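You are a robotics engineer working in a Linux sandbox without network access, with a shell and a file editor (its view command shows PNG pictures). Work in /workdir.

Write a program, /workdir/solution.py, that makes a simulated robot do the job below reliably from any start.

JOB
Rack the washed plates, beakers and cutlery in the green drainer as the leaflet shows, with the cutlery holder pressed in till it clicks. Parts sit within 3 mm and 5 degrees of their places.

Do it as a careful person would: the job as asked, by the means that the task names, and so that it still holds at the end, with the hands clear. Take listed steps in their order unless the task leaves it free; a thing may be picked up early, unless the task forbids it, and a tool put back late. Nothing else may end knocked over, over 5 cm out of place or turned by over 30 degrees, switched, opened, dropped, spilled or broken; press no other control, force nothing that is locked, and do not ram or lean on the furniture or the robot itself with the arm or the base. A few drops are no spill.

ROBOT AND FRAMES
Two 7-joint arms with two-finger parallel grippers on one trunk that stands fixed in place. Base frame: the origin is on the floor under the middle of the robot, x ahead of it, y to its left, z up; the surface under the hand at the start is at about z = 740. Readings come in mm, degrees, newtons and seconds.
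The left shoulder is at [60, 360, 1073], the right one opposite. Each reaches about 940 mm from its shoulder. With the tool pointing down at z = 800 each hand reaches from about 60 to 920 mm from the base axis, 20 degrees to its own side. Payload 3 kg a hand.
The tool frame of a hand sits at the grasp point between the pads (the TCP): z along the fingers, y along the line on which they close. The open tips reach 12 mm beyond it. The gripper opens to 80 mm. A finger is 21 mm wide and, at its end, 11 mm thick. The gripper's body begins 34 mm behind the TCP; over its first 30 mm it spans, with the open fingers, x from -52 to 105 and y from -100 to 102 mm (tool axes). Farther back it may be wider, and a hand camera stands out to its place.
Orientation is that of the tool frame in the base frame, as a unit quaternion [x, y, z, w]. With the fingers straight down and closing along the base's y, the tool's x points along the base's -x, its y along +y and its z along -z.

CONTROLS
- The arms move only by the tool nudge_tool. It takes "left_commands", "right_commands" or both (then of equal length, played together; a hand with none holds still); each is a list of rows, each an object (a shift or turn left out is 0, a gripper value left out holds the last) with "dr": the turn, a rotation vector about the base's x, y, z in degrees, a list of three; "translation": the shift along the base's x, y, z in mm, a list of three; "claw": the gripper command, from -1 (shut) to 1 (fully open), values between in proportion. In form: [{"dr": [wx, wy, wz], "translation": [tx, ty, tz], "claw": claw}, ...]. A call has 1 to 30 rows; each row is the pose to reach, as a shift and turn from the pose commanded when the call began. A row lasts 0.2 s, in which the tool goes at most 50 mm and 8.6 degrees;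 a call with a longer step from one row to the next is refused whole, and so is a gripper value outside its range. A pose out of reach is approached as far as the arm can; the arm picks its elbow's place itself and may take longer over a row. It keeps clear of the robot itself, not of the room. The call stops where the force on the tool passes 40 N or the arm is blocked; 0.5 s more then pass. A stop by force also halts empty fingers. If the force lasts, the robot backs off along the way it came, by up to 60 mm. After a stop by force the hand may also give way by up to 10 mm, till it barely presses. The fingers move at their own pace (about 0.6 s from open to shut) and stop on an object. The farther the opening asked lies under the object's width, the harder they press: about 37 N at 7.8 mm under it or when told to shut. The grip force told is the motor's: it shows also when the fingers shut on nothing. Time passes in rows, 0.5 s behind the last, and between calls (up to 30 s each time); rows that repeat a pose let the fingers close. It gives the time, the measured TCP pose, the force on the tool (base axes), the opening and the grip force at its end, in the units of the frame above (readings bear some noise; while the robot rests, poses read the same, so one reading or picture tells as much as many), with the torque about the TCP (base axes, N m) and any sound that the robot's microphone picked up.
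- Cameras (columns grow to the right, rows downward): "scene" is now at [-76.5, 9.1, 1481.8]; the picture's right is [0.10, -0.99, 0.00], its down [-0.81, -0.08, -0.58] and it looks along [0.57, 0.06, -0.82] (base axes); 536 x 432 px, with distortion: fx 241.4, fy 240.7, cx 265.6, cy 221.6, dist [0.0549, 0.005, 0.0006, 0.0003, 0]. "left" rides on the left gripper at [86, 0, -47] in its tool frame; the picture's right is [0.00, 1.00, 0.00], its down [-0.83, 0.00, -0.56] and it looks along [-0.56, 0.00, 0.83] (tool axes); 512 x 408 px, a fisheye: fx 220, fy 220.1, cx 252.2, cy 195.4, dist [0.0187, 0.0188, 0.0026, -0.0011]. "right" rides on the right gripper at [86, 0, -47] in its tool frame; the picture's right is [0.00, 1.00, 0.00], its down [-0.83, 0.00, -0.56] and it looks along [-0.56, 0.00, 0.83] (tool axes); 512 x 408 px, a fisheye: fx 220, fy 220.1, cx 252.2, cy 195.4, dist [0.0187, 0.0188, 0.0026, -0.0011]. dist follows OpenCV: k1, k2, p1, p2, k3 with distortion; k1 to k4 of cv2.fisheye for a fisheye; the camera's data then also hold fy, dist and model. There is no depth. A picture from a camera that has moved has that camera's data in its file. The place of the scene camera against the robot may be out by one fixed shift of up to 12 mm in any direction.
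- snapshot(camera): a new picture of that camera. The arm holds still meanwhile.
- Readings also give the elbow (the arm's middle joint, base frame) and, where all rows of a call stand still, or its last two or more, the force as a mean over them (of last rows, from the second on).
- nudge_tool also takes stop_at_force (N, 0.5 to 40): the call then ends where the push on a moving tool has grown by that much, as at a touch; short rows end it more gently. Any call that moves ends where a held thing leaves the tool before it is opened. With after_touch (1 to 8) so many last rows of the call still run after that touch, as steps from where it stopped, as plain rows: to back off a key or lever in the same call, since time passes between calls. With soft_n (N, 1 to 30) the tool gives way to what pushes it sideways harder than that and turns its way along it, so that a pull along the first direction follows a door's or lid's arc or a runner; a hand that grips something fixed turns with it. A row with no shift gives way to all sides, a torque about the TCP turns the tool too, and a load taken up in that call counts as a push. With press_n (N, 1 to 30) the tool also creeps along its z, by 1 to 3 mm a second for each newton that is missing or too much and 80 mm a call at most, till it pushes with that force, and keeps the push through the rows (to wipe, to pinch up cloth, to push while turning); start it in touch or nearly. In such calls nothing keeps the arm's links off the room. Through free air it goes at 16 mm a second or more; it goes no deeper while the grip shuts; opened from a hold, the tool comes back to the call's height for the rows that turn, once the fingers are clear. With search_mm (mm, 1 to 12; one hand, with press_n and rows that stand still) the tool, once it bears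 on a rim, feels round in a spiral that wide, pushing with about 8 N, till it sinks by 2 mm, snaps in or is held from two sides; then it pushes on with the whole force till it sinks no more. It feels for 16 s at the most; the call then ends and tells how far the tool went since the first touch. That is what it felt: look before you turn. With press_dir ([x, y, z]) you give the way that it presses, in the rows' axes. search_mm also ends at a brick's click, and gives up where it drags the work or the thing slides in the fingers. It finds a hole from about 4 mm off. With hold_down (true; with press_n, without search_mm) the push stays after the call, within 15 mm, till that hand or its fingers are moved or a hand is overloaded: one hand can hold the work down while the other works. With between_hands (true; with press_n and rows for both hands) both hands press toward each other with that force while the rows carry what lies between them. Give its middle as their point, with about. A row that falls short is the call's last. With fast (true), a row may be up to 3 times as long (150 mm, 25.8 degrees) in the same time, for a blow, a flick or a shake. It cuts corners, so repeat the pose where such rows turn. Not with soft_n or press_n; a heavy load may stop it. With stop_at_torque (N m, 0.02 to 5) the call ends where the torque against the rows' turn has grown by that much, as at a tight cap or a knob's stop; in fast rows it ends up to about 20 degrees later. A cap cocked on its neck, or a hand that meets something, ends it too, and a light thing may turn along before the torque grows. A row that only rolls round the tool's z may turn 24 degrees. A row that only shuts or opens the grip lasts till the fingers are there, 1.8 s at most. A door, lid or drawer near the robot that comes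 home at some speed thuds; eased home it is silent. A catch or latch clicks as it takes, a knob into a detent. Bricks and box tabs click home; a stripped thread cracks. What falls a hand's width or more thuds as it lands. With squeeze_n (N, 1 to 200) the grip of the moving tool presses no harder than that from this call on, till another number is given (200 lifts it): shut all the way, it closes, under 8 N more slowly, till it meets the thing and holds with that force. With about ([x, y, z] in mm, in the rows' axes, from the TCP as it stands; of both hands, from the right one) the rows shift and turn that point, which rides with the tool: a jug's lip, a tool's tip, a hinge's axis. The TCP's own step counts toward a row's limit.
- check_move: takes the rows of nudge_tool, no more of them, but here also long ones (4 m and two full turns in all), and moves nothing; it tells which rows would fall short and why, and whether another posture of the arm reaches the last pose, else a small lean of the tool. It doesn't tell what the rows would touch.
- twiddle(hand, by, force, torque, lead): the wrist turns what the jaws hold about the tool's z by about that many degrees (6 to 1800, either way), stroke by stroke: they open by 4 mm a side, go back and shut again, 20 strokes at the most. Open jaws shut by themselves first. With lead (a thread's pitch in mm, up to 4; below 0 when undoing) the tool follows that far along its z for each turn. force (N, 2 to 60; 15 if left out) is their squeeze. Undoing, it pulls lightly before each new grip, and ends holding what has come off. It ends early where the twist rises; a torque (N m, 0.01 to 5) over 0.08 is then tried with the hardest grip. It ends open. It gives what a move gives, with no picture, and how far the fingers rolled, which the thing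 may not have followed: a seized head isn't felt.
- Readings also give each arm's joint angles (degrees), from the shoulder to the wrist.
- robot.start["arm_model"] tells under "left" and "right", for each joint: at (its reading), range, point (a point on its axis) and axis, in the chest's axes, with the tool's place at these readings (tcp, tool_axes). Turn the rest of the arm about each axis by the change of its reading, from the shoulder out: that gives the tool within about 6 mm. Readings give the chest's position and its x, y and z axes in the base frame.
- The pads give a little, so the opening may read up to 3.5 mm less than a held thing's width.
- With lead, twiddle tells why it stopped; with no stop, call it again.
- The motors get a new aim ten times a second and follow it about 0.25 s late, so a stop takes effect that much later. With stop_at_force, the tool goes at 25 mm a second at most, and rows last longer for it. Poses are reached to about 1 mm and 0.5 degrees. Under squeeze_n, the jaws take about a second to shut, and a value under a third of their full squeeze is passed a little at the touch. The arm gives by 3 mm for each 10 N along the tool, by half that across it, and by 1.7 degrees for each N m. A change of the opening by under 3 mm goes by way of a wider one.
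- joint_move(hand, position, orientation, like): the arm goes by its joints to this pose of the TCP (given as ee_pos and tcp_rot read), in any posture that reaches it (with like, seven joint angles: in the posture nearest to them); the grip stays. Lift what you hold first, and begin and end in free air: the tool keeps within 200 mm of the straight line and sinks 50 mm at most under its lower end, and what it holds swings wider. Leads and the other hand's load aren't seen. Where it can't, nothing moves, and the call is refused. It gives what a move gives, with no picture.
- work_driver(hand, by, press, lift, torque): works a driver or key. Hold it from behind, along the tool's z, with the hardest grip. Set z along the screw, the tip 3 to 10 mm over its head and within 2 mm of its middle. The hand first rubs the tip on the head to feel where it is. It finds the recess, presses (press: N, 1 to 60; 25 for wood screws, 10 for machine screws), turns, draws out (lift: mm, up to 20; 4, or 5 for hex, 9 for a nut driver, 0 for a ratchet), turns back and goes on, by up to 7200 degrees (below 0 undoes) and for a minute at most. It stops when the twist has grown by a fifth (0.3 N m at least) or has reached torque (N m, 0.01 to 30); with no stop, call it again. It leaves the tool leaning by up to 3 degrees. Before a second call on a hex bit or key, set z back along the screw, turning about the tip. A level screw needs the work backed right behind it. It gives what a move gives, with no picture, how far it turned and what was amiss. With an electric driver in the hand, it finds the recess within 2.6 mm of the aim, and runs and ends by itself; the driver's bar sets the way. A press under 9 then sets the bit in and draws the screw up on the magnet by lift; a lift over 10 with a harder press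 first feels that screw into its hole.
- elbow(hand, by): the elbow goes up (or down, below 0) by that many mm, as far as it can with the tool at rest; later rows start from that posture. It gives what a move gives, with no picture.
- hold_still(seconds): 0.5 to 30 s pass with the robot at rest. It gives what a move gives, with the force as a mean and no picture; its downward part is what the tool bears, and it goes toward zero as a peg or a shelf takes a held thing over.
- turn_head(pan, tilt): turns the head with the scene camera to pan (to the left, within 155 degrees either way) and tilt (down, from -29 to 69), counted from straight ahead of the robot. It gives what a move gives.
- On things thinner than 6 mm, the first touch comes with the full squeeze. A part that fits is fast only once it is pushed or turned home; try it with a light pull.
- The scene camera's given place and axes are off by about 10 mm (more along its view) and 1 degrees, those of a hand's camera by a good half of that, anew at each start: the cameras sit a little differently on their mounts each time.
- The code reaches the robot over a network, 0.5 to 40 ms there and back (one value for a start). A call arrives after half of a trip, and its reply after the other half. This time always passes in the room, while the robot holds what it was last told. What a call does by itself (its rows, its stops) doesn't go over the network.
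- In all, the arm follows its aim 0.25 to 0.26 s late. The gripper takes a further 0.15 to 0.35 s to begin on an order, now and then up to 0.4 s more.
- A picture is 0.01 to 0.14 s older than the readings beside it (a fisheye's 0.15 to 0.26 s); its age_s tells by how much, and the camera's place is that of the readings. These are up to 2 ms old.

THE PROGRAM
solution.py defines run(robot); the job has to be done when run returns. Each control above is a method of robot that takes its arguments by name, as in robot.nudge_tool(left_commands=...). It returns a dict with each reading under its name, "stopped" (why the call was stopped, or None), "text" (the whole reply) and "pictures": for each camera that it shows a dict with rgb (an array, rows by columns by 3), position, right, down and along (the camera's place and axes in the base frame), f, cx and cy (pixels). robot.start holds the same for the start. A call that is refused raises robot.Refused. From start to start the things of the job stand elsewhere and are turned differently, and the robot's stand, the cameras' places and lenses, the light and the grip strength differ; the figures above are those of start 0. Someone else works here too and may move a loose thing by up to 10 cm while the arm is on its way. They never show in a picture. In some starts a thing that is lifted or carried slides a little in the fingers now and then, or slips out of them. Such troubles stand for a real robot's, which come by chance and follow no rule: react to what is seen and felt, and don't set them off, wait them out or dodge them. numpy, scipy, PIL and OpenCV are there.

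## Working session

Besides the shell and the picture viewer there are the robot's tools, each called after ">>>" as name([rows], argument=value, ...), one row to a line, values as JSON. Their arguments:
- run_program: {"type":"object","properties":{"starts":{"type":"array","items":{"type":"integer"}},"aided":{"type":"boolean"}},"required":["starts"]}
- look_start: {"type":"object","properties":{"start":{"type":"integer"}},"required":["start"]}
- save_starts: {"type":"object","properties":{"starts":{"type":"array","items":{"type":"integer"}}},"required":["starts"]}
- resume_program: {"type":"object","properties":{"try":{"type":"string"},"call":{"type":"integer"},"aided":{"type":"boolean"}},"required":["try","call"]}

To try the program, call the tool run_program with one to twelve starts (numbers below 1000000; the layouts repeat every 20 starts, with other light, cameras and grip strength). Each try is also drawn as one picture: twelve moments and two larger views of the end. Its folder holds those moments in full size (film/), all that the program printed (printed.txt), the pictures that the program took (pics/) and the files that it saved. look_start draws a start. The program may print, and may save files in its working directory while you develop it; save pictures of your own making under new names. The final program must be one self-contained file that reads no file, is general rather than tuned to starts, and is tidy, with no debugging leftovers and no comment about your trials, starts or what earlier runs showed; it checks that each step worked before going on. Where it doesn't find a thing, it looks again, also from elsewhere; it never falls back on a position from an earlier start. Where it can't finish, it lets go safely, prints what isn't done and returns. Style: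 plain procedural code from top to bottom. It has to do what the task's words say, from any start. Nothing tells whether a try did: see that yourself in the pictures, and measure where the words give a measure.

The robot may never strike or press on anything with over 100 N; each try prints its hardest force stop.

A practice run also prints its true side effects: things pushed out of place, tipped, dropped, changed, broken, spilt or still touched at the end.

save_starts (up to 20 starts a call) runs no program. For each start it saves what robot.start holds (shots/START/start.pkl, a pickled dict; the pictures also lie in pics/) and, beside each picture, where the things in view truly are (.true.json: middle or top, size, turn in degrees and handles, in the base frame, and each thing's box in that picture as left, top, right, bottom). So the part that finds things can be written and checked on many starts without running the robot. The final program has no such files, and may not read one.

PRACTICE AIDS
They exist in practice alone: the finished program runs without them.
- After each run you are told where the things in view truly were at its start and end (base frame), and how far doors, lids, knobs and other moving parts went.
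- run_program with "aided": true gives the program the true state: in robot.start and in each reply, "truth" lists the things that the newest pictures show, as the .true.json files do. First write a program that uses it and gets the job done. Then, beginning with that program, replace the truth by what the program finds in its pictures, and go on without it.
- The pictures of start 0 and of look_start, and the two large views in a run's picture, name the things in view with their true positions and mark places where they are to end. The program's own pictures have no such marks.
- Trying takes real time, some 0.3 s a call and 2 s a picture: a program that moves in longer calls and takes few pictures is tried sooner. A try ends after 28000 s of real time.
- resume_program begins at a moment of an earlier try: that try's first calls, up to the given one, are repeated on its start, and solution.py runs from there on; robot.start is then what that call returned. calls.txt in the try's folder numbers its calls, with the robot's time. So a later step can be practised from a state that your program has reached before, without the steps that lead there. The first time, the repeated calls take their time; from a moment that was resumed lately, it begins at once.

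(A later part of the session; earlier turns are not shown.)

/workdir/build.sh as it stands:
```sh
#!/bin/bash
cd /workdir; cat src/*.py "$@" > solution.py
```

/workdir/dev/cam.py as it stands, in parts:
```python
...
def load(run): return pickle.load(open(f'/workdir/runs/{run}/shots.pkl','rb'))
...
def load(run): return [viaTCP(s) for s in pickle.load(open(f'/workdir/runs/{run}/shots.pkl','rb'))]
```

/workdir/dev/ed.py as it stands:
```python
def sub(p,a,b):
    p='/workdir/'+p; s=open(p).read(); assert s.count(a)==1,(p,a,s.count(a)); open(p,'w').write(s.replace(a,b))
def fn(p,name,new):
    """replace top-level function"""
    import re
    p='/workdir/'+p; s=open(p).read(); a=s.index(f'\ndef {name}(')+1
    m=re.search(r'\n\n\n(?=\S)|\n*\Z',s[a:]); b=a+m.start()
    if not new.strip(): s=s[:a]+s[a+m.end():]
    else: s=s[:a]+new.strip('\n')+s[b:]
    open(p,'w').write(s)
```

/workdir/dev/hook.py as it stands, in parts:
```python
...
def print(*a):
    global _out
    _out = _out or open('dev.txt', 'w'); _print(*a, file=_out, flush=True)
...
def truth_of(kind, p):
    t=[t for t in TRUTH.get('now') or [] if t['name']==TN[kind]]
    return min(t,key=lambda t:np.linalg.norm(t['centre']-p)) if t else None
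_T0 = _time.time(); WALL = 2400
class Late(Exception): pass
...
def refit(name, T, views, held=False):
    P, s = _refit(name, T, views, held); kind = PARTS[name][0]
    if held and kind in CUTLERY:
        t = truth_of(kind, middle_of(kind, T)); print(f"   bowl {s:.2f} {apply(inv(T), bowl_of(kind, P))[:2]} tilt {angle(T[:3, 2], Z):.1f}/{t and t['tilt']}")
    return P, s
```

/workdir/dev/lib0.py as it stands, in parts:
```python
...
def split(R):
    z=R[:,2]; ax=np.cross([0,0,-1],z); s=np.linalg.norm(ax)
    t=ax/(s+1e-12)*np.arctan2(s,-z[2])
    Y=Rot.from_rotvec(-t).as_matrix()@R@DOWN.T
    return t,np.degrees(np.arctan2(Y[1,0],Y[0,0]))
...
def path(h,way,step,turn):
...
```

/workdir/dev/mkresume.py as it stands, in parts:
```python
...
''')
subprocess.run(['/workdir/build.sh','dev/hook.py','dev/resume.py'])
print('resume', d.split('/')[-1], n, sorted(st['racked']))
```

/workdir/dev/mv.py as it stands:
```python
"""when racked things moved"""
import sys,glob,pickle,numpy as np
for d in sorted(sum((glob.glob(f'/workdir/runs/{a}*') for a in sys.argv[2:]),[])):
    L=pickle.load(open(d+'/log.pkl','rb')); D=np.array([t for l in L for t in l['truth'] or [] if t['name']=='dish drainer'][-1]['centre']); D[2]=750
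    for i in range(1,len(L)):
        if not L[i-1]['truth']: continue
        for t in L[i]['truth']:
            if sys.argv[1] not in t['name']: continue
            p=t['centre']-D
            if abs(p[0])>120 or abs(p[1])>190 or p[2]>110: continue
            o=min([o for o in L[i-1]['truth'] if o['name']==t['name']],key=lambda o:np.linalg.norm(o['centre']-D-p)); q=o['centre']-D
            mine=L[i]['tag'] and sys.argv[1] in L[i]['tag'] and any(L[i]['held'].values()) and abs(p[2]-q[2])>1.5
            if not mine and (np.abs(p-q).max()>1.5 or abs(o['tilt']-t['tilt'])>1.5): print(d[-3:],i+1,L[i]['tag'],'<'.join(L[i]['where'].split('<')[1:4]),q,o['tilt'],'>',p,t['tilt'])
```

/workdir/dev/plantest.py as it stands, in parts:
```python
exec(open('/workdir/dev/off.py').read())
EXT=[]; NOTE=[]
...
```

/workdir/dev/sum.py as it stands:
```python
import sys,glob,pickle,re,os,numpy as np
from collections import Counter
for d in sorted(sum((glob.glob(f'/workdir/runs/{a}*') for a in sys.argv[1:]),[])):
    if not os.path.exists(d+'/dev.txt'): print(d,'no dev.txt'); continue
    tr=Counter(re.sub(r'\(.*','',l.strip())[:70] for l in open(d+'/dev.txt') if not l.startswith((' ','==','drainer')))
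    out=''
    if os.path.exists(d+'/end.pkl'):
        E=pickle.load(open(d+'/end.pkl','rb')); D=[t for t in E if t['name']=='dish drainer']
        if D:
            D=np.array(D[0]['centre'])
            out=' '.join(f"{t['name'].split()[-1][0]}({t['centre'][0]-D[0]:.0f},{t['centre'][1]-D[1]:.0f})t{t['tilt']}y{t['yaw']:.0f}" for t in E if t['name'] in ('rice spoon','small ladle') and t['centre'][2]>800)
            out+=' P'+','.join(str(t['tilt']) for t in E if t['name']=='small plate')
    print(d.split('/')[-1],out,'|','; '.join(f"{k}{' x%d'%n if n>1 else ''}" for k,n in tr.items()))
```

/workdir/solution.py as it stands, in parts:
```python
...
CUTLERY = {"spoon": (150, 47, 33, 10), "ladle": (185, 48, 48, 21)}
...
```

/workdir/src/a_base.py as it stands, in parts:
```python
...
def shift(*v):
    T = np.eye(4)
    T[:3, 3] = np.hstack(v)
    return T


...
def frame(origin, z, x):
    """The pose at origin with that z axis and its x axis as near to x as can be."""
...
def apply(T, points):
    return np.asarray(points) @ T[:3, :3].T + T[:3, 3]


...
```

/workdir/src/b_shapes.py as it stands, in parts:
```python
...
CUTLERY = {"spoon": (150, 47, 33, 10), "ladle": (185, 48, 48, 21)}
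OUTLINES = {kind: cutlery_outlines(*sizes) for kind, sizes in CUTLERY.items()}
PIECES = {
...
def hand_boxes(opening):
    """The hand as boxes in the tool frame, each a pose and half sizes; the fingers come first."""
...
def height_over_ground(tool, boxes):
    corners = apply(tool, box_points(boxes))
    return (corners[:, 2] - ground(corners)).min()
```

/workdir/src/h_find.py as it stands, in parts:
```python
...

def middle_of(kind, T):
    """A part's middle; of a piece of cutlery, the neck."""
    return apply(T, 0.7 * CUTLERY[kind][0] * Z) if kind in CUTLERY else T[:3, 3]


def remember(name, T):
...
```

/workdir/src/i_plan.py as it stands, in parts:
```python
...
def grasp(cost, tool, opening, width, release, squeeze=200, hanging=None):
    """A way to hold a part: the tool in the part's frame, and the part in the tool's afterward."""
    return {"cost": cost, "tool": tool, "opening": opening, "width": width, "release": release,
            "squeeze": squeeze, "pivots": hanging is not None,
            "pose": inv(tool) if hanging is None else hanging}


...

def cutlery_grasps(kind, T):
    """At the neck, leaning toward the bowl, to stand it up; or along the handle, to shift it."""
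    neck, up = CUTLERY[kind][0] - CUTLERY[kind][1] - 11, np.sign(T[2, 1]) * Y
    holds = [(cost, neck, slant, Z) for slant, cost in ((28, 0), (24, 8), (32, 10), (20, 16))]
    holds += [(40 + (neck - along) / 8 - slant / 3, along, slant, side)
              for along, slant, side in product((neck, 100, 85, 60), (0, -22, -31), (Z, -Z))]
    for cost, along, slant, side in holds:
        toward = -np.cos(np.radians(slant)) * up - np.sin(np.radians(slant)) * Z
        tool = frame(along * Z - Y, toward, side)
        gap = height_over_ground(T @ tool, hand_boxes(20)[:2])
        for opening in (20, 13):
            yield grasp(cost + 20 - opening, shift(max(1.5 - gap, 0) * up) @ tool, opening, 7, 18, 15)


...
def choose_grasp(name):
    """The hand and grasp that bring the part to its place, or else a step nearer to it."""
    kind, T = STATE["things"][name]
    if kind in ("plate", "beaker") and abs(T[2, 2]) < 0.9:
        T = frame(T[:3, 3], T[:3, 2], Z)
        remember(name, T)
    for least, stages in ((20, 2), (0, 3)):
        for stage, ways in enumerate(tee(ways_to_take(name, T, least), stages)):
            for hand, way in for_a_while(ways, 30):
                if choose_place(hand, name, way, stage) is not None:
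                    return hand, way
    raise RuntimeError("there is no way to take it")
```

>>> run_program(starts=[200,208,210,219,201,202,204,209], aided=true)

```text
start 200: the program ran to its end; ended at 750 s after 458 calls; force stops 1, the hardest at 40 N; side effects: none; picture: runs/036_start200/film.png
truly, at the start (base frame, mm): small plate middle [315.0, 295.0, 763.0], turned -90.0 degrees; small plate middle [561.0, 502.0, 763.0], turned 109.0 degrees; small plate middle [495.0, 295.0, 763.0], turned -90.0 degrees; small plate middle [322.0, 549.0, 763.0], turned -2.0 degrees; beaker middle [358.0, -415.0, 787.0], turned 136.0 degrees; beaker middle [615.0, -359.0, 781.0], turned 126.0 degrees; beaker middle [581.0, -156.0, 791.0], turned 21.0 degrees; rice spoon middle [390.0, -255.0, 755.0], turned 27.0 degrees; rice spoon middle [333.0, -255.0, 755.0], turned 27.0 degrees; small ladle middle [270.0, -273.0, 761.0], turned 101.0 degrees; cutlery holder middle [465.0, -240.0, 788.0], turned -179.0 degrees; drainer leaflet middle [761.0, 165.0, 873.0], turned -86.0 degrees; long draining board middle [405.0, 90.0, 754.0], turned -90.0 degrees; dish drainer middle [405.0, 25.0, 794.0], turned -90.0 degrees
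truly, at the end (base frame, mm): small plate middle [315.0, 295.0, 763.0], turned -90.0 degrees; small plate middle [561.0, 502.0, 763.0], turned 109.0 degrees; small plate middle [495.0, 295.0, 763.0], turned -90.0 degrees; small plate middle [322.0, 549.0, 763.0], turned -2.0 degrees; beaker middle [358.0, -416.0, 787.0], turned 136.0 degrees; beaker middle [615.0, -359.0, 781.0], turned 126.0 degrees; beaker middle [581.0, -156.0, 791.0], turned 21.0 degrees; rice spoon middle [390.0, -255.0, 755.0], turned 27.0 degrees; rice spoon middle [448.0, -123.0, 850.0], turned -87.0 degrees; small ladle middle [405.0, -133.0, 866.0], turned -90.0 degrees; cutlery holder middle [405.0, -107.0, 808.0], turned 90.0 degrees
real 995 cpu 88 racked 3

start 208: the program crashed; ended at 751 s after 439 calls; force stops 0; side effects: none; picture: runs/036_start208/film.png
truly, at the start (base frame, mm): small plate middle [315.0, 395.0, 763.0], turned -90.0 degrees; small plate middle [511.0, 660.0, 763.0], turned 104.0 degrees; small plate middle [536.0, 429.0, 763.0], turned 94.0 degrees; small plate middle [315.0, 575.0, 763.0], turned -90.0 degrees; beaker middle [512.0, -117.0, 791.0], turned 82.0 degrees; beaker middle [618.0, -115.0, 781.0], turned 4.0 degrees; beaker middle [444.0, -276.0, 791.0], turned 89.0 degrees; rice spoon middle [390.0, -155.0, 755.0], turned 26.0 degrees; rice spoon middle [333.0, -155.0, 755.0], turned 26.0 degrees; small ladle middle [270.0, -173.0, 761.0], turned 100.0 degrees; cutlery holder middle [587.0, -344.0, 778.0], turned 86.0 degrees; dish drainer middle [405.0, 125.0, 794.0], turned -90.0 degrees; long draining board middle [405.0, 190.0, 754.0], turned -90.0 degrees; drainer leaflet middle [748.0, 198.0, 873.0], turned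 -85.0 degrees
truly, at the end (base frame, mm): small plate middle [315.0, 395.0, 763.0], turned -90.0 degrees; small plate middle [511.0, 660.0, 763.0], turned 104.0 degrees; small plate middle [536.0, 429.0, 763.0], turned 94.0 degrees; small plate middle [315.0, 575.0, 763.0], turned -90.0 degrees; beaker middle [512.0, -117.0, 791.0], turned 82.0 degrees; beaker middle [618.0, -115.0, 781.0], turned 4.0 degrees; beaker middle [444.0, -276.0, 791.0], turned 89.0 degrees; rice spoon middle [390.0, -155.0, 755.0], turned 27.0 degrees; rice spoon middle [448.0, -25.0, 850.0], turned -88.0 degrees; small ladle middle [405.0, -34.0, 866.0], turned -90.0 degrees; cutlery holder middle [405.0, -8.0, 808.0], turned 90.0 degrees
real 1002 cpu 88 racked 3
Traceback (most recent call last):
  File "solution.py", line 1983, in run
    _run(robot)
    ~~~~^^^^^^^
  File "solution.py", line 1924, in run
    attempt(f"{hand} hand", park, hand)
    ~~~~~~~^^^^^^^^^^^^^^^^^^^^^^^^^^^^
  File "solution.py", line 1819, in attempt
    return action(*arguments)
  File "solution.py", line 525, in park
    change_posture(hand, REST)
    ~~~~~~~~~~~~~~^^^^^^^^^^^^
  File "solution.py", line 518, in change_posture
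    if follow(hand, [links(hand, q)[1] for q in down[1:] or down], step=10, stop_at_force=10):
       ~~~~~~^^^^^^^^^^^^^^^^^^^^^^^^^^^^^^^^^^^^^^^^^^^^^^^^^^^^^^^^^^^^^^^^^^^^^^^^^^^^^^^^
  File "solution.py", line 430, in follow
    why = send(hand, rows_to(hand, way[:30]), **options)
  File "solution.py", line 379, in send
    reply = call("nudge_tool", **{hand + "_commands": rows}, **options)
  File "solution.py", line 1945, in call
    if _time.time() - _T0 > WALL: raise Late()
                                  ^^^^^^^^^^^^
<run_path>.Late

start 210: the program ran to its end; ended at 632 s after 406 calls; force stops 3, the hardest at 40 N; side effects: none; picture: runs/036_start210/film.png
truly, at the start (base frame, mm): small plate middle [272.0, 347.0, 763.0], turned 16.0 degrees; small plate middle [567.0, 541.0, 763.0], turned 166.0 degrees; small plate middle [495.0, 345.0, 763.0], turned -90.0 degrees; small plate middle [338.0, 545.0, 763.0], turned -166.0 degrees; beaker middle [399.0, -373.0, 786.0], turned -53.0 degrees; beaker middle [561.0, -369.0, 787.0], turned 169.0 degrees; beaker middle [629.0, -155.0, 781.0], turned -64.0 degrees; rice spoon middle [390.0, -205.0, 755.0], turned 27.0 degrees; rice spoon middle [333.0, -205.0, 755.0], turned 27.0 degrees; small ladle middle [270.0, -223.0, 761.0], turned 101.0 degrees; cutlery holder middle [517.0, -174.0, 788.0], turned -16.0 degrees; drainer leaflet middle [705.0, 133.0, 873.0], turned -88.0 degrees; long draining board middle [405.0, 140.0, 754.0], turned -90.0 degrees; dish drainer middle [405.0, 75.0, 794.0], turned -90.0 degrees
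truly, at the end (base frame, mm): small plate middle [272.0, 347.0, 763.0], turned 16.0 degrees; small plate middle [567.0, 541.0, 763.0], turned 166.0 degrees; small plate middle [495.0, 345.0, 763.0], turned -90.0 degrees; small plate middle [338.0, 545.0, 763.0], turned -166.0 degrees; beaker middle [399.0, -373.0, 786.0], turned -53.0 degrees; beaker middle [561.0, -369.0, 786.0], turned 169.0 degrees; beaker middle [629.0, -155.0, 781.0], turned -64.0 degrees; rice spoon middle [390.0, -205.0, 755.0], turned 26.0 degrees; rice spoon middle [450.0, -73.0, 851.0], turned -88.0 degrees; small ladle middle [406.0, -83.0, 866.0], turned -86.0 degrees; cutlery holder middle [404.0, -57.0, 808.0], turned -90.0 degrees
real 862 cpu 69 racked 3

start 219: the program ran to its end; ended at 383 s after 240 calls; force stops 0; side effects: none; picture: runs/036_start219/film.png
truly, at the start (base frame, mm): small plate middle [270.0, 330.0, 763.0], turned -148.0 degrees; small plate middle [537.0, 562.0, 763.0], turned 114.0 degrees; small plate middle [523.0, 305.0, 763.0], turned -82.0 degrees; small plate middle [281.0, 539.0, 763.0], turned -95.0 degrees; beaker middle [465.0, -437.0, 781.0], turned -61.0 degrees; beaker middle [642.0, -342.0, 765.0], turned 120.0 degrees; beaker middle [583.0, 78.0, 791.0], turned -90.0 degrees; rice spoon middle [390.0, -255.0, 755.0], turned 27.0 degrees; rice spoon middle [333.0, -255.0, 755.0], turned 27.0 degrees; small ladle middle [270.0, -273.0, 761.0], turned 101.0 degrees; cutlery holder middle [461.0, -305.0, 788.0], turned 4.0 degrees; dish drainer middle [405.0, 25.0, 794.0], turned -90.0 degrees; drainer leaflet middle [749.0, 27.0, 873.0], turned -87.0 degrees; long draining board middle [405.0, 90.0, 754.0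], turned -90.0 degrees
truly, at the end (base frame, mm): small plate middle [270.0, 330.0, 763.0], turned -148.0 degrees; small plate middle [537.0, 562.0, 763.0], turned 114.0 degrees; small plate middle [523.0, 305.0, 763.0], turned -82.0 degrees; beaker middle [468.0, -445.0, 781.0], turned -60.0 degrees; beaker middle [642.0, -342.0, 765.0], turned 120.0 degrees; beaker middle [583.0, 78.0, 791.0], turned -90.0 degrees; rice spoon middle [361.0, -125.0, 851.0], turned -91.0 degrees; rice spoon middle [448.0, -125.0, 851.0], turned -89.0 degrees; small ladle middle [407.0, -135.0, 866.0], turned -88.0 degrees; cutlery holder middle [405.0, -108.0, 808.0], turned -90.0 degrees
real 556 cpu 33 racked 4

start 201: the program ran to its end; ended at 104 s after 75 calls; force stops 0; side effects: none; picture: runs/036_start201/film.png
truly, at the start (base frame, mm): small plate middle [415.0, 295.0, 763.0], turned -90.0 degrees; small plate middle [676.0, 488.0, 763.0], turned 3.0 degrees; small plate middle [626.0, 312.0, 763.0], turned -180.0 degrees; small plate middle [457.0, 523.0, 763.0], turned -51.0 degrees; beaker middle [735.0, -205.0, 781.0], turned 10.0 degrees; beaker middle [561.0, -283.0, 791.0], turned 18.0 degrees; beaker middle [708.0, 8.0, 787.0], turned -122.0 degrees; rice spoon middle [490.0, -255.0, 755.0], turned 27.0 degrees; rice spoon middle [433.0, -255.0, 755.0], turned 27.0 degrees; small ladle middle [370.0, -273.0, 761.0], turned 101.0 degrees; cutlery holder middle [492.0, -367.0, 788.0], turned -88.0 degrees; long draining board middle [505.0, 90.0, 754.0], turned -90.0 degrees; dish drainer middle [505.0, 25.0, 794.0], turned -90.0 degrees; drainer leaflet middle [862.0, 155.0, 873.0], turned -90.0 degrees
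truly, at the end (base frame, mm): small plate middle [415.0, 295.0, 763.0], turned -90.0 degrees; small plate middle [676.0, 488.0, 763.0], turned 3.0 degrees; small plate middle [626.0, 312.0, 763.0], turned -180.0 degrees; small plate middle [457.0, 523.0, 763.0], turned -51.0 degrees; beaker middle [735.0, -205.0, 781.0], turned 10.0 degrees; beaker middle [561.0, -283.0, 791.0], turned 18.0 degrees; beaker middle [708.0, 8.0, 787.0], turned -122.0 degrees; rice spoon middle [490.0, -255.0, 755.0], turned 27.0 degrees; rice spoon middle [433.0, -255.0, 755.0], turned 27.0 degrees; small ladle middle [370.0, -273.0, 761.0], turned 101.0 degrees; cutlery holder middle [505.0, -107.0, 808.0], turned -89.0 degrees
real 165 cpu 10 racked 1

start 202: the program ran to its end; ended at 128 s after 87 calls; force stops 0; side effects: none; picture: runs/036_start202/film.png
truly, at the start (base frame, mm): small plate middle [365.0, 345.0, 763.0], turned -90.0 degrees; small plate middle [561.0, 574.0, 763.0], turned 106.0 degrees; small plate middle [545.0, 345.0, 763.0], turned -90.0 degrees; small plate middle [354.0, 584.0, 763.0], turned 119.0 degrees; beaker middle [455.0, -411.0, 766.0], turned 170.0 degrees; beaker middle [664.0, -301.0, 781.0], turned 81.0 degrees; beaker middle [658.0, -107.0, 787.0], turned 138.0 degrees; rice spoon middle [440.0, -205.0, 755.0], turned 26.0 degrees; rice spoon middle [383.0, -205.0, 755.0], turned 26.0 degrees; small ladle middle [320.0, -223.0, 761.0], turned 100.0 degrees; cutlery holder middle [541.0, -213.0, 788.0], turned 119.0 degrees; dish drainer middle [455.0, 75.0, 794.0], turned -90.0 degrees; drainer leaflet middle [755.0, 190.0, 873.0], turned -89.0 degrees; long draining board middle [455.0, 140.0, 754.0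], turned -90.0 degrees
truly, at the end (base frame, mm): small plate middle [365.0, 345.0, 763.0], turned -90.0 degrees; small plate middle [561.0, 574.0, 763.0], turned 106.0 degrees; small plate middle [545.0, 345.0, 763.0], turned -90.0 degrees; small plate middle [354.0, 584.0, 763.0], turned 119.0 degrees; beaker middle [455.0, -411.0, 766.0], turned 170.0 degrees; beaker middle [664.0, -301.0, 781.0], turned 81.0 degrees; beaker middle [658.0, -107.0, 787.0], turned 138.0 degrees; rice spoon middle [440.0, -205.0, 755.0], turned 26.0 degrees; rice spoon middle [383.0, -205.0, 755.0], turned 26.0 degrees; small ladle middle [320.0, -223.0, 761.0], turned 100.0 degrees; cutlery holder middle [455.0, -57.0, 808.0], turned -90.0 degrees
real 205 cpu 12 racked 1

start 204: the program ran to its end; ended at 122 s after 86 calls; force stops 0; side effects: none; picture: runs/036_start204/film.png
truly, at the start (base frame, mm): small plate middle [361.0, 325.0, 763.0], turned 178.0 degrees; small plate middle [617.0, 509.0, 763.0], turned -53.0 degrees; small plate middle [594.0, 281.0, 763.0], turned 179.0 degrees; small plate middle [337.0, 553.0, 763.0], turned -57.0 degrees; beaker middle [484.0, -424.0, 781.0], turned 89.0 degrees; beaker middle [394.0, -428.0, 781.0], turned -134.0 degrees; beaker middle [677.0, -356.0, 781.0], turned -150.0 degrees; rice spoon middle [440.0, -255.0, 755.0], turned 27.0 degrees; rice spoon middle [383.0, -255.0, 755.0], turned 27.0 degrees; small ladle middle [320.0, -273.0, 761.0], turned 101.0 degrees; cutlery holder middle [595.0, -215.0, 788.0], turned -74.0 degrees; dish drainer middle [455.0, 25.0, 794.0], turned -90.0 degrees; drainer leaflet middle [795.0, 125.0, 873.0], turned -88.0 degrees; long draining board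 middle [455.0, 90.0, 754.0], turned -90.0 degrees
truly, at the end (base frame, mm): small plate middle [361.0, 325.0, 763.0], turned 178.0 degrees; small plate middle [617.0, 509.0, 763.0], turned -53.0 degrees; small plate middle [594.0, 281.0, 763.0], turned 179.0 degrees; small plate middle [337.0, 553.0, 763.0], turned -57.0 degrees; beaker middle [484.0, -424.0, 781.0], turned 89.0 degrees; beaker middle [394.0, -428.0, 781.0], turned -134.0 degrees; beaker middle [677.0, -356.0, 781.0], turned -150.0 degrees; rice spoon middle [440.0, -255.0, 755.0], turned 26.0 degrees; rice spoon middle [383.0, -255.0, 755.0], turned 26.0 degrees; small ladle middle [320.0, -272.0, 761.0], turned 100.0 degrees; cutlery holder middle [456.0, -107.0, 808.0], turned -90.0 degrees
real 194 cpu 11 racked 1

start 209: the program ran to its end; ended at 119 s after 85 calls; force stops 0; side effects: none; picture: runs/036_start209/film.png
truly, at the start (base frame, mm): small plate middle [401.0, 294.0, 763.0], turned 108.0 degrees; small plate middle [622.0, 506.0, 763.0], turned -29.0 degrees; small plate middle [607.0, 280.0, 763.0], turned 1.0 degrees; small plate middle [380.0, 512.0, 763.0], turned -49.0 degrees; beaker middle [620.0, -483.0, 781.0], turned 84.0 degrees; beaker middle [734.0, -272.0, 781.0], turned -169.0 degrees; beaker middle [736.0, -358.0, 781.0], turned 176.0 degrees; rice spoon middle [490.0, -305.0, 755.0], turned 26.0 degrees; rice spoon middle [433.0, -305.0, 755.0], turned 26.0 degrees; small ladle middle [370.0, -323.0, 761.0], turned 100.0 degrees; cutlery holder middle [593.0, -311.0, 788.0], turned 106.0 degrees; dish drainer middle [505.0, -25.0, 794.0], turned -90.0 degrees; long draining board middle [505.0, 40.0, 754.0], turned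 -90.0 degrees
truly, at the end (base frame, mm): small plate middle [401.0, 294.0, 763.0], turned 108.0 degrees; small plate middle [622.0, 506.0, 763.0], turned -29.0 degrees; small plate middle [607.0, 280.0, 763.0], turned 1.0 degrees; small plate middle [380.0, 512.0, 763.0], turned -49.0 degrees; beaker middle [620.0, -483.0, 781.0], turned 84.0 degrees; beaker middle [734.0, -272.0, 781.0], turned -169.0 degrees; beaker middle [736.0, -358.0, 781.0], turned 176.0 degrees; rice spoon middle [490.0, -305.0, 755.0], turned 26.0 degrees; rice spoon middle [433.0, -305.0, 755.0], turned 26.0 degrees; small ladle middle [370.0, -322.0, 761.0], turned 100.0 degrees; cutlery holder middle [506.0, -157.0, 808.0], turned 90.0 degrees
real 193 cpu 11 racked 1
```

```bash
cd /workdir; python dev/sum.py 036 | cut -c1-420; python - <<'EOF'
import glob,pickle,numpy as np
np.set_printoptions(precision=1,suppress=True,linewidth=190)
for d in sorted(glob.glob('/workdir/runs/036*/log.pkl')):
    L=pickle.load(open(d,'rb')); out=[]
    for i,l in enumerate(L):
        if l['where'].startswith('press<'):
            t=[t for t in l['truth'] or [] if 'holder' in t['name']]; r=l['rd']
            out.append(f"{np.array(r['right_force'])} z{t and t[0]['centre'][2]} t{t and t[0]['tilt']} {'SNAP' if 'snap' in r['text'] else ''}")
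    print(d.split('/')[-2],' | '.join(out))
EOF
grep -v "not shown" runs/036_start210/dev.txt | grep -A14 "== ladle" | cut -c1-160 | head -30;  grep -v "not shown" runs/036_start208/dev.txt | grep -A5 "== ladle" | cut -c1-160 | head -30
```

```text
036_start200  | near spoon: the hand met something x12; ladle: the hand met something; Not done: first lime plate, blue plate, second lime plate, pink plate,
036_start201  | Not done: first lime plate, blue plate, second lime plate, pink plate,
036_start202  | cutlery holder: it slipped out of the fingers; Not done: first lime plate, blue plate, second lime plate, pink plate,
036_start204  | Not done: first lime plate, blue plate, second lime plate, pink plate,
036_start208  | near spoon: the hand met something x12
036_start209  | Not done: first lime plate, blue plate, second lime plate, pink plate,
036_start210  | near spoon: the hand met something x12; Not done: first lime plate, blue plate, second lime plate, pink plate,
036_start219  | ladle: the hand met something; Not done: first lime plate, blue plate, second lime plate, pink plate,
036_start200 [-8.7 -3.9 27.4] z811.0 t3  | [-2.8 -4.8 27. ] z808.0 t1 SNAP
036_start201 [-5.6 -4.5 27.1] z807.0 t0 SNAP
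036_start202 [-4.1 -4.3 26.9] z807.0 t0 SNAP
036_start204 [ 6.1 -3.9 22. ] z811.0 t3  | [-6.7 -4.1 28.7] z811.0 t4  | [-10.4  -3.4  27.1] z807.0 t0 SNAP
036_start208 [-12.3  -4.   27. ] z811.0 t3  | [-3.3 -7.5 30. ] z808.0 t1 SNAP
036_start209 [ 1.1 -3.3 26.8] z811.0 t3  | [-6.1 -1.5 27.5] z812.0 t4  | [-11.1  -1.9  26.4] z807.0 t0 SNAP
036_start210 [-9.2 -1.2 25.6] z811.0 t3  | [-1.9 -3.6 26.4] z807.0 t0 SNAP
036_start219 [-1.6 -1.6 21.9] z807.0 t0 SNAP
== ladle call 174 t 266
   grasp right at [ 270.  -258.4  771.6] tilt 90/-90 q [ 35.  10.  -1. 166. -51.  33.  -6.] cost 50 comfort 40 3.1s
== ladle call 204 t 315
   grasp right at [ 511.4 -263.3  767.8] tilt 83/-90 q [   2.   25.    9.  139.   55.   21. -132.] cost 0 comfort 124 0.1s
   bowl 0.52 [0. 0.] tilt 10.2/10
   bowl 0.52 [0.  0.1] tilt 10.2/10
== near spoon call 237 t 367
   grasp right at [ 389.8 -233.7  760.6] tilt 90/-90 q [ 22.  17.  -0. 161.   1.   2. -69.] cost 39 comfort 70 0.1s
near spoon: the hand met something
== near spoon call 255 t 397
   grasp right at [ 389.8 -240.6  760.6] tilt 90/-90 q [ 20.  17.   0. 161.  -1.   2. -69.] cost 39 comfort 67 0.2s
   >> 270 nudge_tool row 7 (right hand): the force on the tool passed its limit at 40 N 
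near spoon: the hand met something
== near spoon call 272 t 423
   grasp right at [ 390.  -234.3  760.6] tilt 90/-90 q [ 22.  17.  -0. 161.   0.   2. -69.] cost 39 comfort 70 0.1s
near spoon: the hand met something
== near spoon call 290 t 452
== ladle call 208 t 325
   grasp left at [ 270.2 -208.7  772.4] tilt 90/-90 q [  47.   37.   16.  130.  -19.   -5. -192.] cost 51 comfort 33 13.8s
== ladle call 244 t 396
   grasp left at [420.7 428.4 768.6] tilt 83/-89 q [ 54.  30. -47. 159.  14.   4.  87.] cost 0 comfort 78 0.1s
   xx refused 254 left [ 55. -27. -54. 157. -31.  70. 117.] [ 109.   25. -102.  163.    8.   25.   89.] False
   xx refused 267 left [ 105.   27. -100.  163.   13.   24.   82.] [ 55. -29. -53. 156. -30.  70. 116.] True
   bowl 0.48 [ 0.  -0.1] tilt 10.5/10
   bowl 0.44 [-0.1 -0.4] tilt 10.3/11
```

```bash
cd /workdir && for r in 219 200; do grep -v "not shown" runs/036_start$r/dev.txt | grep -A5 "== ladle" | cut -c1-160 | grep -v "near spoon\|^--" | head -12; done; python dev/mv.py beaker 036_start219 | cut -c1-170; python - <<'EOF'
import glob,pickle,numpy as np
np.set_printoptions(precision=1,suppress=True,linewidth=190)
for r in (219,200):
    L=pickle.load(open(f'/workdir/runs/036_start{r}/log.pkl','rb'))
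    for i,l in enumerate(L):
        if l['tag']=='ladle' and l['rd'].get('stopped') and 'put' not in l['where']:
            t=[t for t in l['truth'] or [] if 'ladle' in t['name']]; R=l['rd']
            print(r,i+1,l['where'][:60],np.array(R['right_ee_pos']),np.array(R['right_force']),np.array(R['right_wrist_torque']),R['stopped'][:60],t and t[0]['centre'])
EOF
```

```text
== ladle call 149 t 228
   grasp right at [ 270.1 -308.6  771.8] tilt 90/-90 q [ 36.   9.  -3. 167. -52.  33.  -6.] cost 55 comfort 35 0.8s
== ladle call 180 t 282
   grasp right at [ 459.9 -317.   768. ] tilt 83/-44 q [  -3.   21.    6.  143.   25.   33. -156.] cost 0 comfort 141 0.1s
ladle: the hand met something
== ladle call 199 t 314
   grasp right at [ 460.3 -317.7  768. ] tilt 83/-45 q [  -3.   21.    6.  143.   25.   33. -156.] cost 0 comfort 141 0.1s
   bowl 0.49 [ 0.1 -0.7] tilt 10.3/10
   bowl 0.41 [ 0.2 -0.6] tilt 10.3/10
Not done: first lime plate, blue plate, second lime plate, pink plate, purple beaker, yellow beaker, orange beaker
== ladle call 206 t 330
   grasp right at [ 269.9 -309.5  772.1] tilt 90/-90 q [ 36.   9.  -3. 167. -52.  33.  -6.] cost 55 comfort 34 0.9s
== ladle call 237 t 381
   grasp right at [ 459.  -318.   768.4] tilt 83/-45 q [  -3.   21.    6.  144.   26.   33. -156.] cost 0 comfort 141 0.1s
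ladle: the hand met something
== ladle call 255 t 411
   grasp right at [ 459.4 -318.8  768.4] tilt 83/-45 q [  -3.   21.    6.  144.   26.   33. -156.] cost 0 comfort 141 0.1s
   bowl 0.42 [-0. -1.] tilt 10.5/14
   bowl 0.40 [-0.1 -0.1] tilt 10.4/12
   grasp right at [ 390.2 -285.   761.1] tilt 90/-90 q [ 13.  16.   0. 164.  -2.   1. -75.] cost 39 comfort 55 0.1s
219 197 send<follow<reach_in<take<attempt<rack<rack<attempt<do_step< [ 463.7 -322.   789. ] [0.9 0.  0.1] [-0.  0. -0.] stopped in row 3 (right hand): the force on the tool changed [435.0, -293.0, 753.0]
200 253 send<follow<reach_in<take<attempt<rack<rack<attempt<do_step< [ 462.5 -320.4  783.9] [ 0.2  0.  -0.5] [ 0. -0.  0.] stopped in row 5 (right hand): the force on the tool changed [434.0, -293.0, 757.0]
```

```bash
cd /workdir && cat > /tmp/e1.py <<'EOF'
import sys; sys.path.insert(0,'/workdir/dev')
from ed import *
sub('src/b_shapes.py','''OUTLINES = {kind''','''NECKS = {"spoon": 92, "ladle": 123.5}  # how far up the handle the fingers just miss the bowl
OUTLINES = {kind''')
fn('src/h_find.py','middle_of','''
def middle_of(kind, T):
    """A part's middle; of a piece of cutlery, the neck."""
    return apply(T, NECKS.get(kind, 0) * Z)
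''')
fn('src/i_plan.py','cutlery_grasps','''
def cutlery_grasps(kind, T):
    """At the neck, leaning toward the bowl, to stand it up; or along the handle, to shift it."""
    up = np.sign(T[2, 1]) * Y
    holds = [(cost, 0, slant, Z) for slant, cost in ((28, 0), (24, 8), (32, 10), (20, 16))]
    holds += [(40 + back / 8 - slant / 3, back, slant, side)
              for back, slant, side in product((0, 24, 39, 60), (0, -22, -31), (Z, -Z))]
    for (cost, back, slant, side), opening in product(holds, (20, 13)):
        toward = -np.cos(np.radians(slant)) * up - np.sin(np.radians(slant)) * Z
        tool = frame((NECKS[kind] - back) * Z - Y, toward, side)
        gap = height_over_ground(T @ tool, hand_boxes(20)[:2])
        yield grasp(cost + 20 - opening, shift(max(1.5 - gap, 0) * up) @ tool, opening, 7, 18, 15)
''')
sub('dev/hook.py',"t = truth_of(kind, middle_of(kind, T)); print(f\"   bowl","t = truth_of(kind, T[:3,3]+70*T[:3,2]); print(f\"   bowl")
EOF
python /tmp/e1.py; grep -v "not shown" runs/035_start199/dev.txt | grep -A8 -m1 "== second lime" | cut -c1-160; (timeout 500 python dev/plantest.py "[0,8,10]" > /tmp/p1.txt 2>&1 & timeout 500 python dev/plantest.py "[19,17,13,2]" > /tmp/p2.txt 2>&1; wait; cat /tmp/p1.txt /tmp/p2.txt)
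```

```text
== second lime plate call 99 t 149
   grasp left at [269.1 330.  762.1] tilt 1/53 q [  1.  14. -11. 169. -62.  -4. -39.] cost 25 comfort 27 0.5s
   xx refused 105 left [ 55. -29. -56. 161.   2. 101. -46.] [ 117.   30. -113.  157.   25.  117.  -86.] False
   xx refused 105 left [ 55. -29. -56. 161.   2. 101. -46.] [ 86.   1. -85. 159.  13. 109. -66.] False
   xx refused 105 left [ 55. -29. -56. 161.   2. 101. -46.] [ 70. -14. -71. 160.   8. 105. -56.] False
   xx refused 106 left [ 63. -11. -63. 160.   9. 106. -59.] [ 86.   1. -85. 159.  13. 109. -66.] False
   xx refused 107 left [ 63.   0. -62. 159.  14. 109. -66.] [ 117.   30. -113.  157.   25.  117.  -86.] False
   xx refused 107 left [ 63.   0. -62. 159.  14. 109. -66.] [ 90.  15. -87. 158.  19. 113. -76.] False
   >> 108 nudge_tool row 1 (left hand): the arm was blocked (arm near the robot's body)
0 pL0/27/146 pL0/147/149 pL0/148/147 pL0/124/147 bR47/144/148>(9s) bR0/48/148 bR0/146/148 bR0/147/128 hR0/119/125 sR0/63/147 sR0/37/133 lR55/29/98> lR0/141/147 [ 169. -722.  775.] [ 712.  722. 1382.]
8 pL0/62/95 pL0/148/111 pL0/146/130 pL0/128/146 bR0/149/147 bR0/150/148 bR0/89/94 hR0/149/149 sR0/36/133 sR0/55/68 lR16/20/103 [ 205. -722.  821.] [ 726.  855. 1379.]
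10 pL0/6/119 pL0/147/139 pL0/148/125 pL0/130/146 bR0/87/150 bR0/147/147 bR0/148/132 hR0/148/149 sR0/63/146 sR0/51/98 lR53/52/99> lR0/138/141 [ 166. -722.  775.] [ 732.  726. 1380.]
19 pL0/18/146 pL0/147/149 pL0/148/147 pL0/89/147 bR0/108/148 bR47/91/123>(7s) bR0/147/148 bL0/148/42 hR0/101/125 sR0/63/147 sR0/37/133 lR55/29/98> lR0/141/147 [ 169. -722.  766.] [ 786.  732. 1369.]
17 pL0/109/148 pL0/145/148 pL0/147/145 pL0/146/149 bR0/98/148 bR0/148/148 bR47/74/117> bR0/101/148 hR60/126/123> hR45/89/143> hR0/127/149 sR0/116/140 sR0/87/142 lR0/52/149 [ 195. -722.  794.] [ 865.  722. 1381.]
13 pL0/131/148 pL0/107/149 pL0/148/144 pL0/147/148 bR0/146/147 bR0/150/146 bR0/118/150 hR50/26/139> hR0/91/147 sR0/99/107 sR0/63/142 lR0/32/147 [ 253. -722.  796.] [ 783.  803. 1382.]
2 pL0/92/148 pL0/148/149 pL0/147/146 pL0/147/147 bR47/143/132>(5s) bR0/140/148 bR0/146/146 bR0/144/148 hR0/150/147 sR0/70/140 sR0/72/137 lR0/28/147 [ 241. -722.  765.] [ 764.  778. 1382.]
```

```bash
cd /workdir && cat > /tmp/e1.py <<'EOF'
import sys; sys.path.insert(0,'/workdir/dev')
from ed import *
sub('src/i_plan.py','((20, 2), (0, 3))','((22 if kind in CUTLERY else 10, 2), (0, 3))')
sub('dev/hook.py','WALL = 2400','WALL = 2300')
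EOF
python /tmp/e1.py; ./build.sh dev/hook.py; python -c "import ast;ast.parse(open('solution.py').read())"; rm -rf runs/0[0-2]*/pics runs/035*/pics
```

```text
(no output)
```

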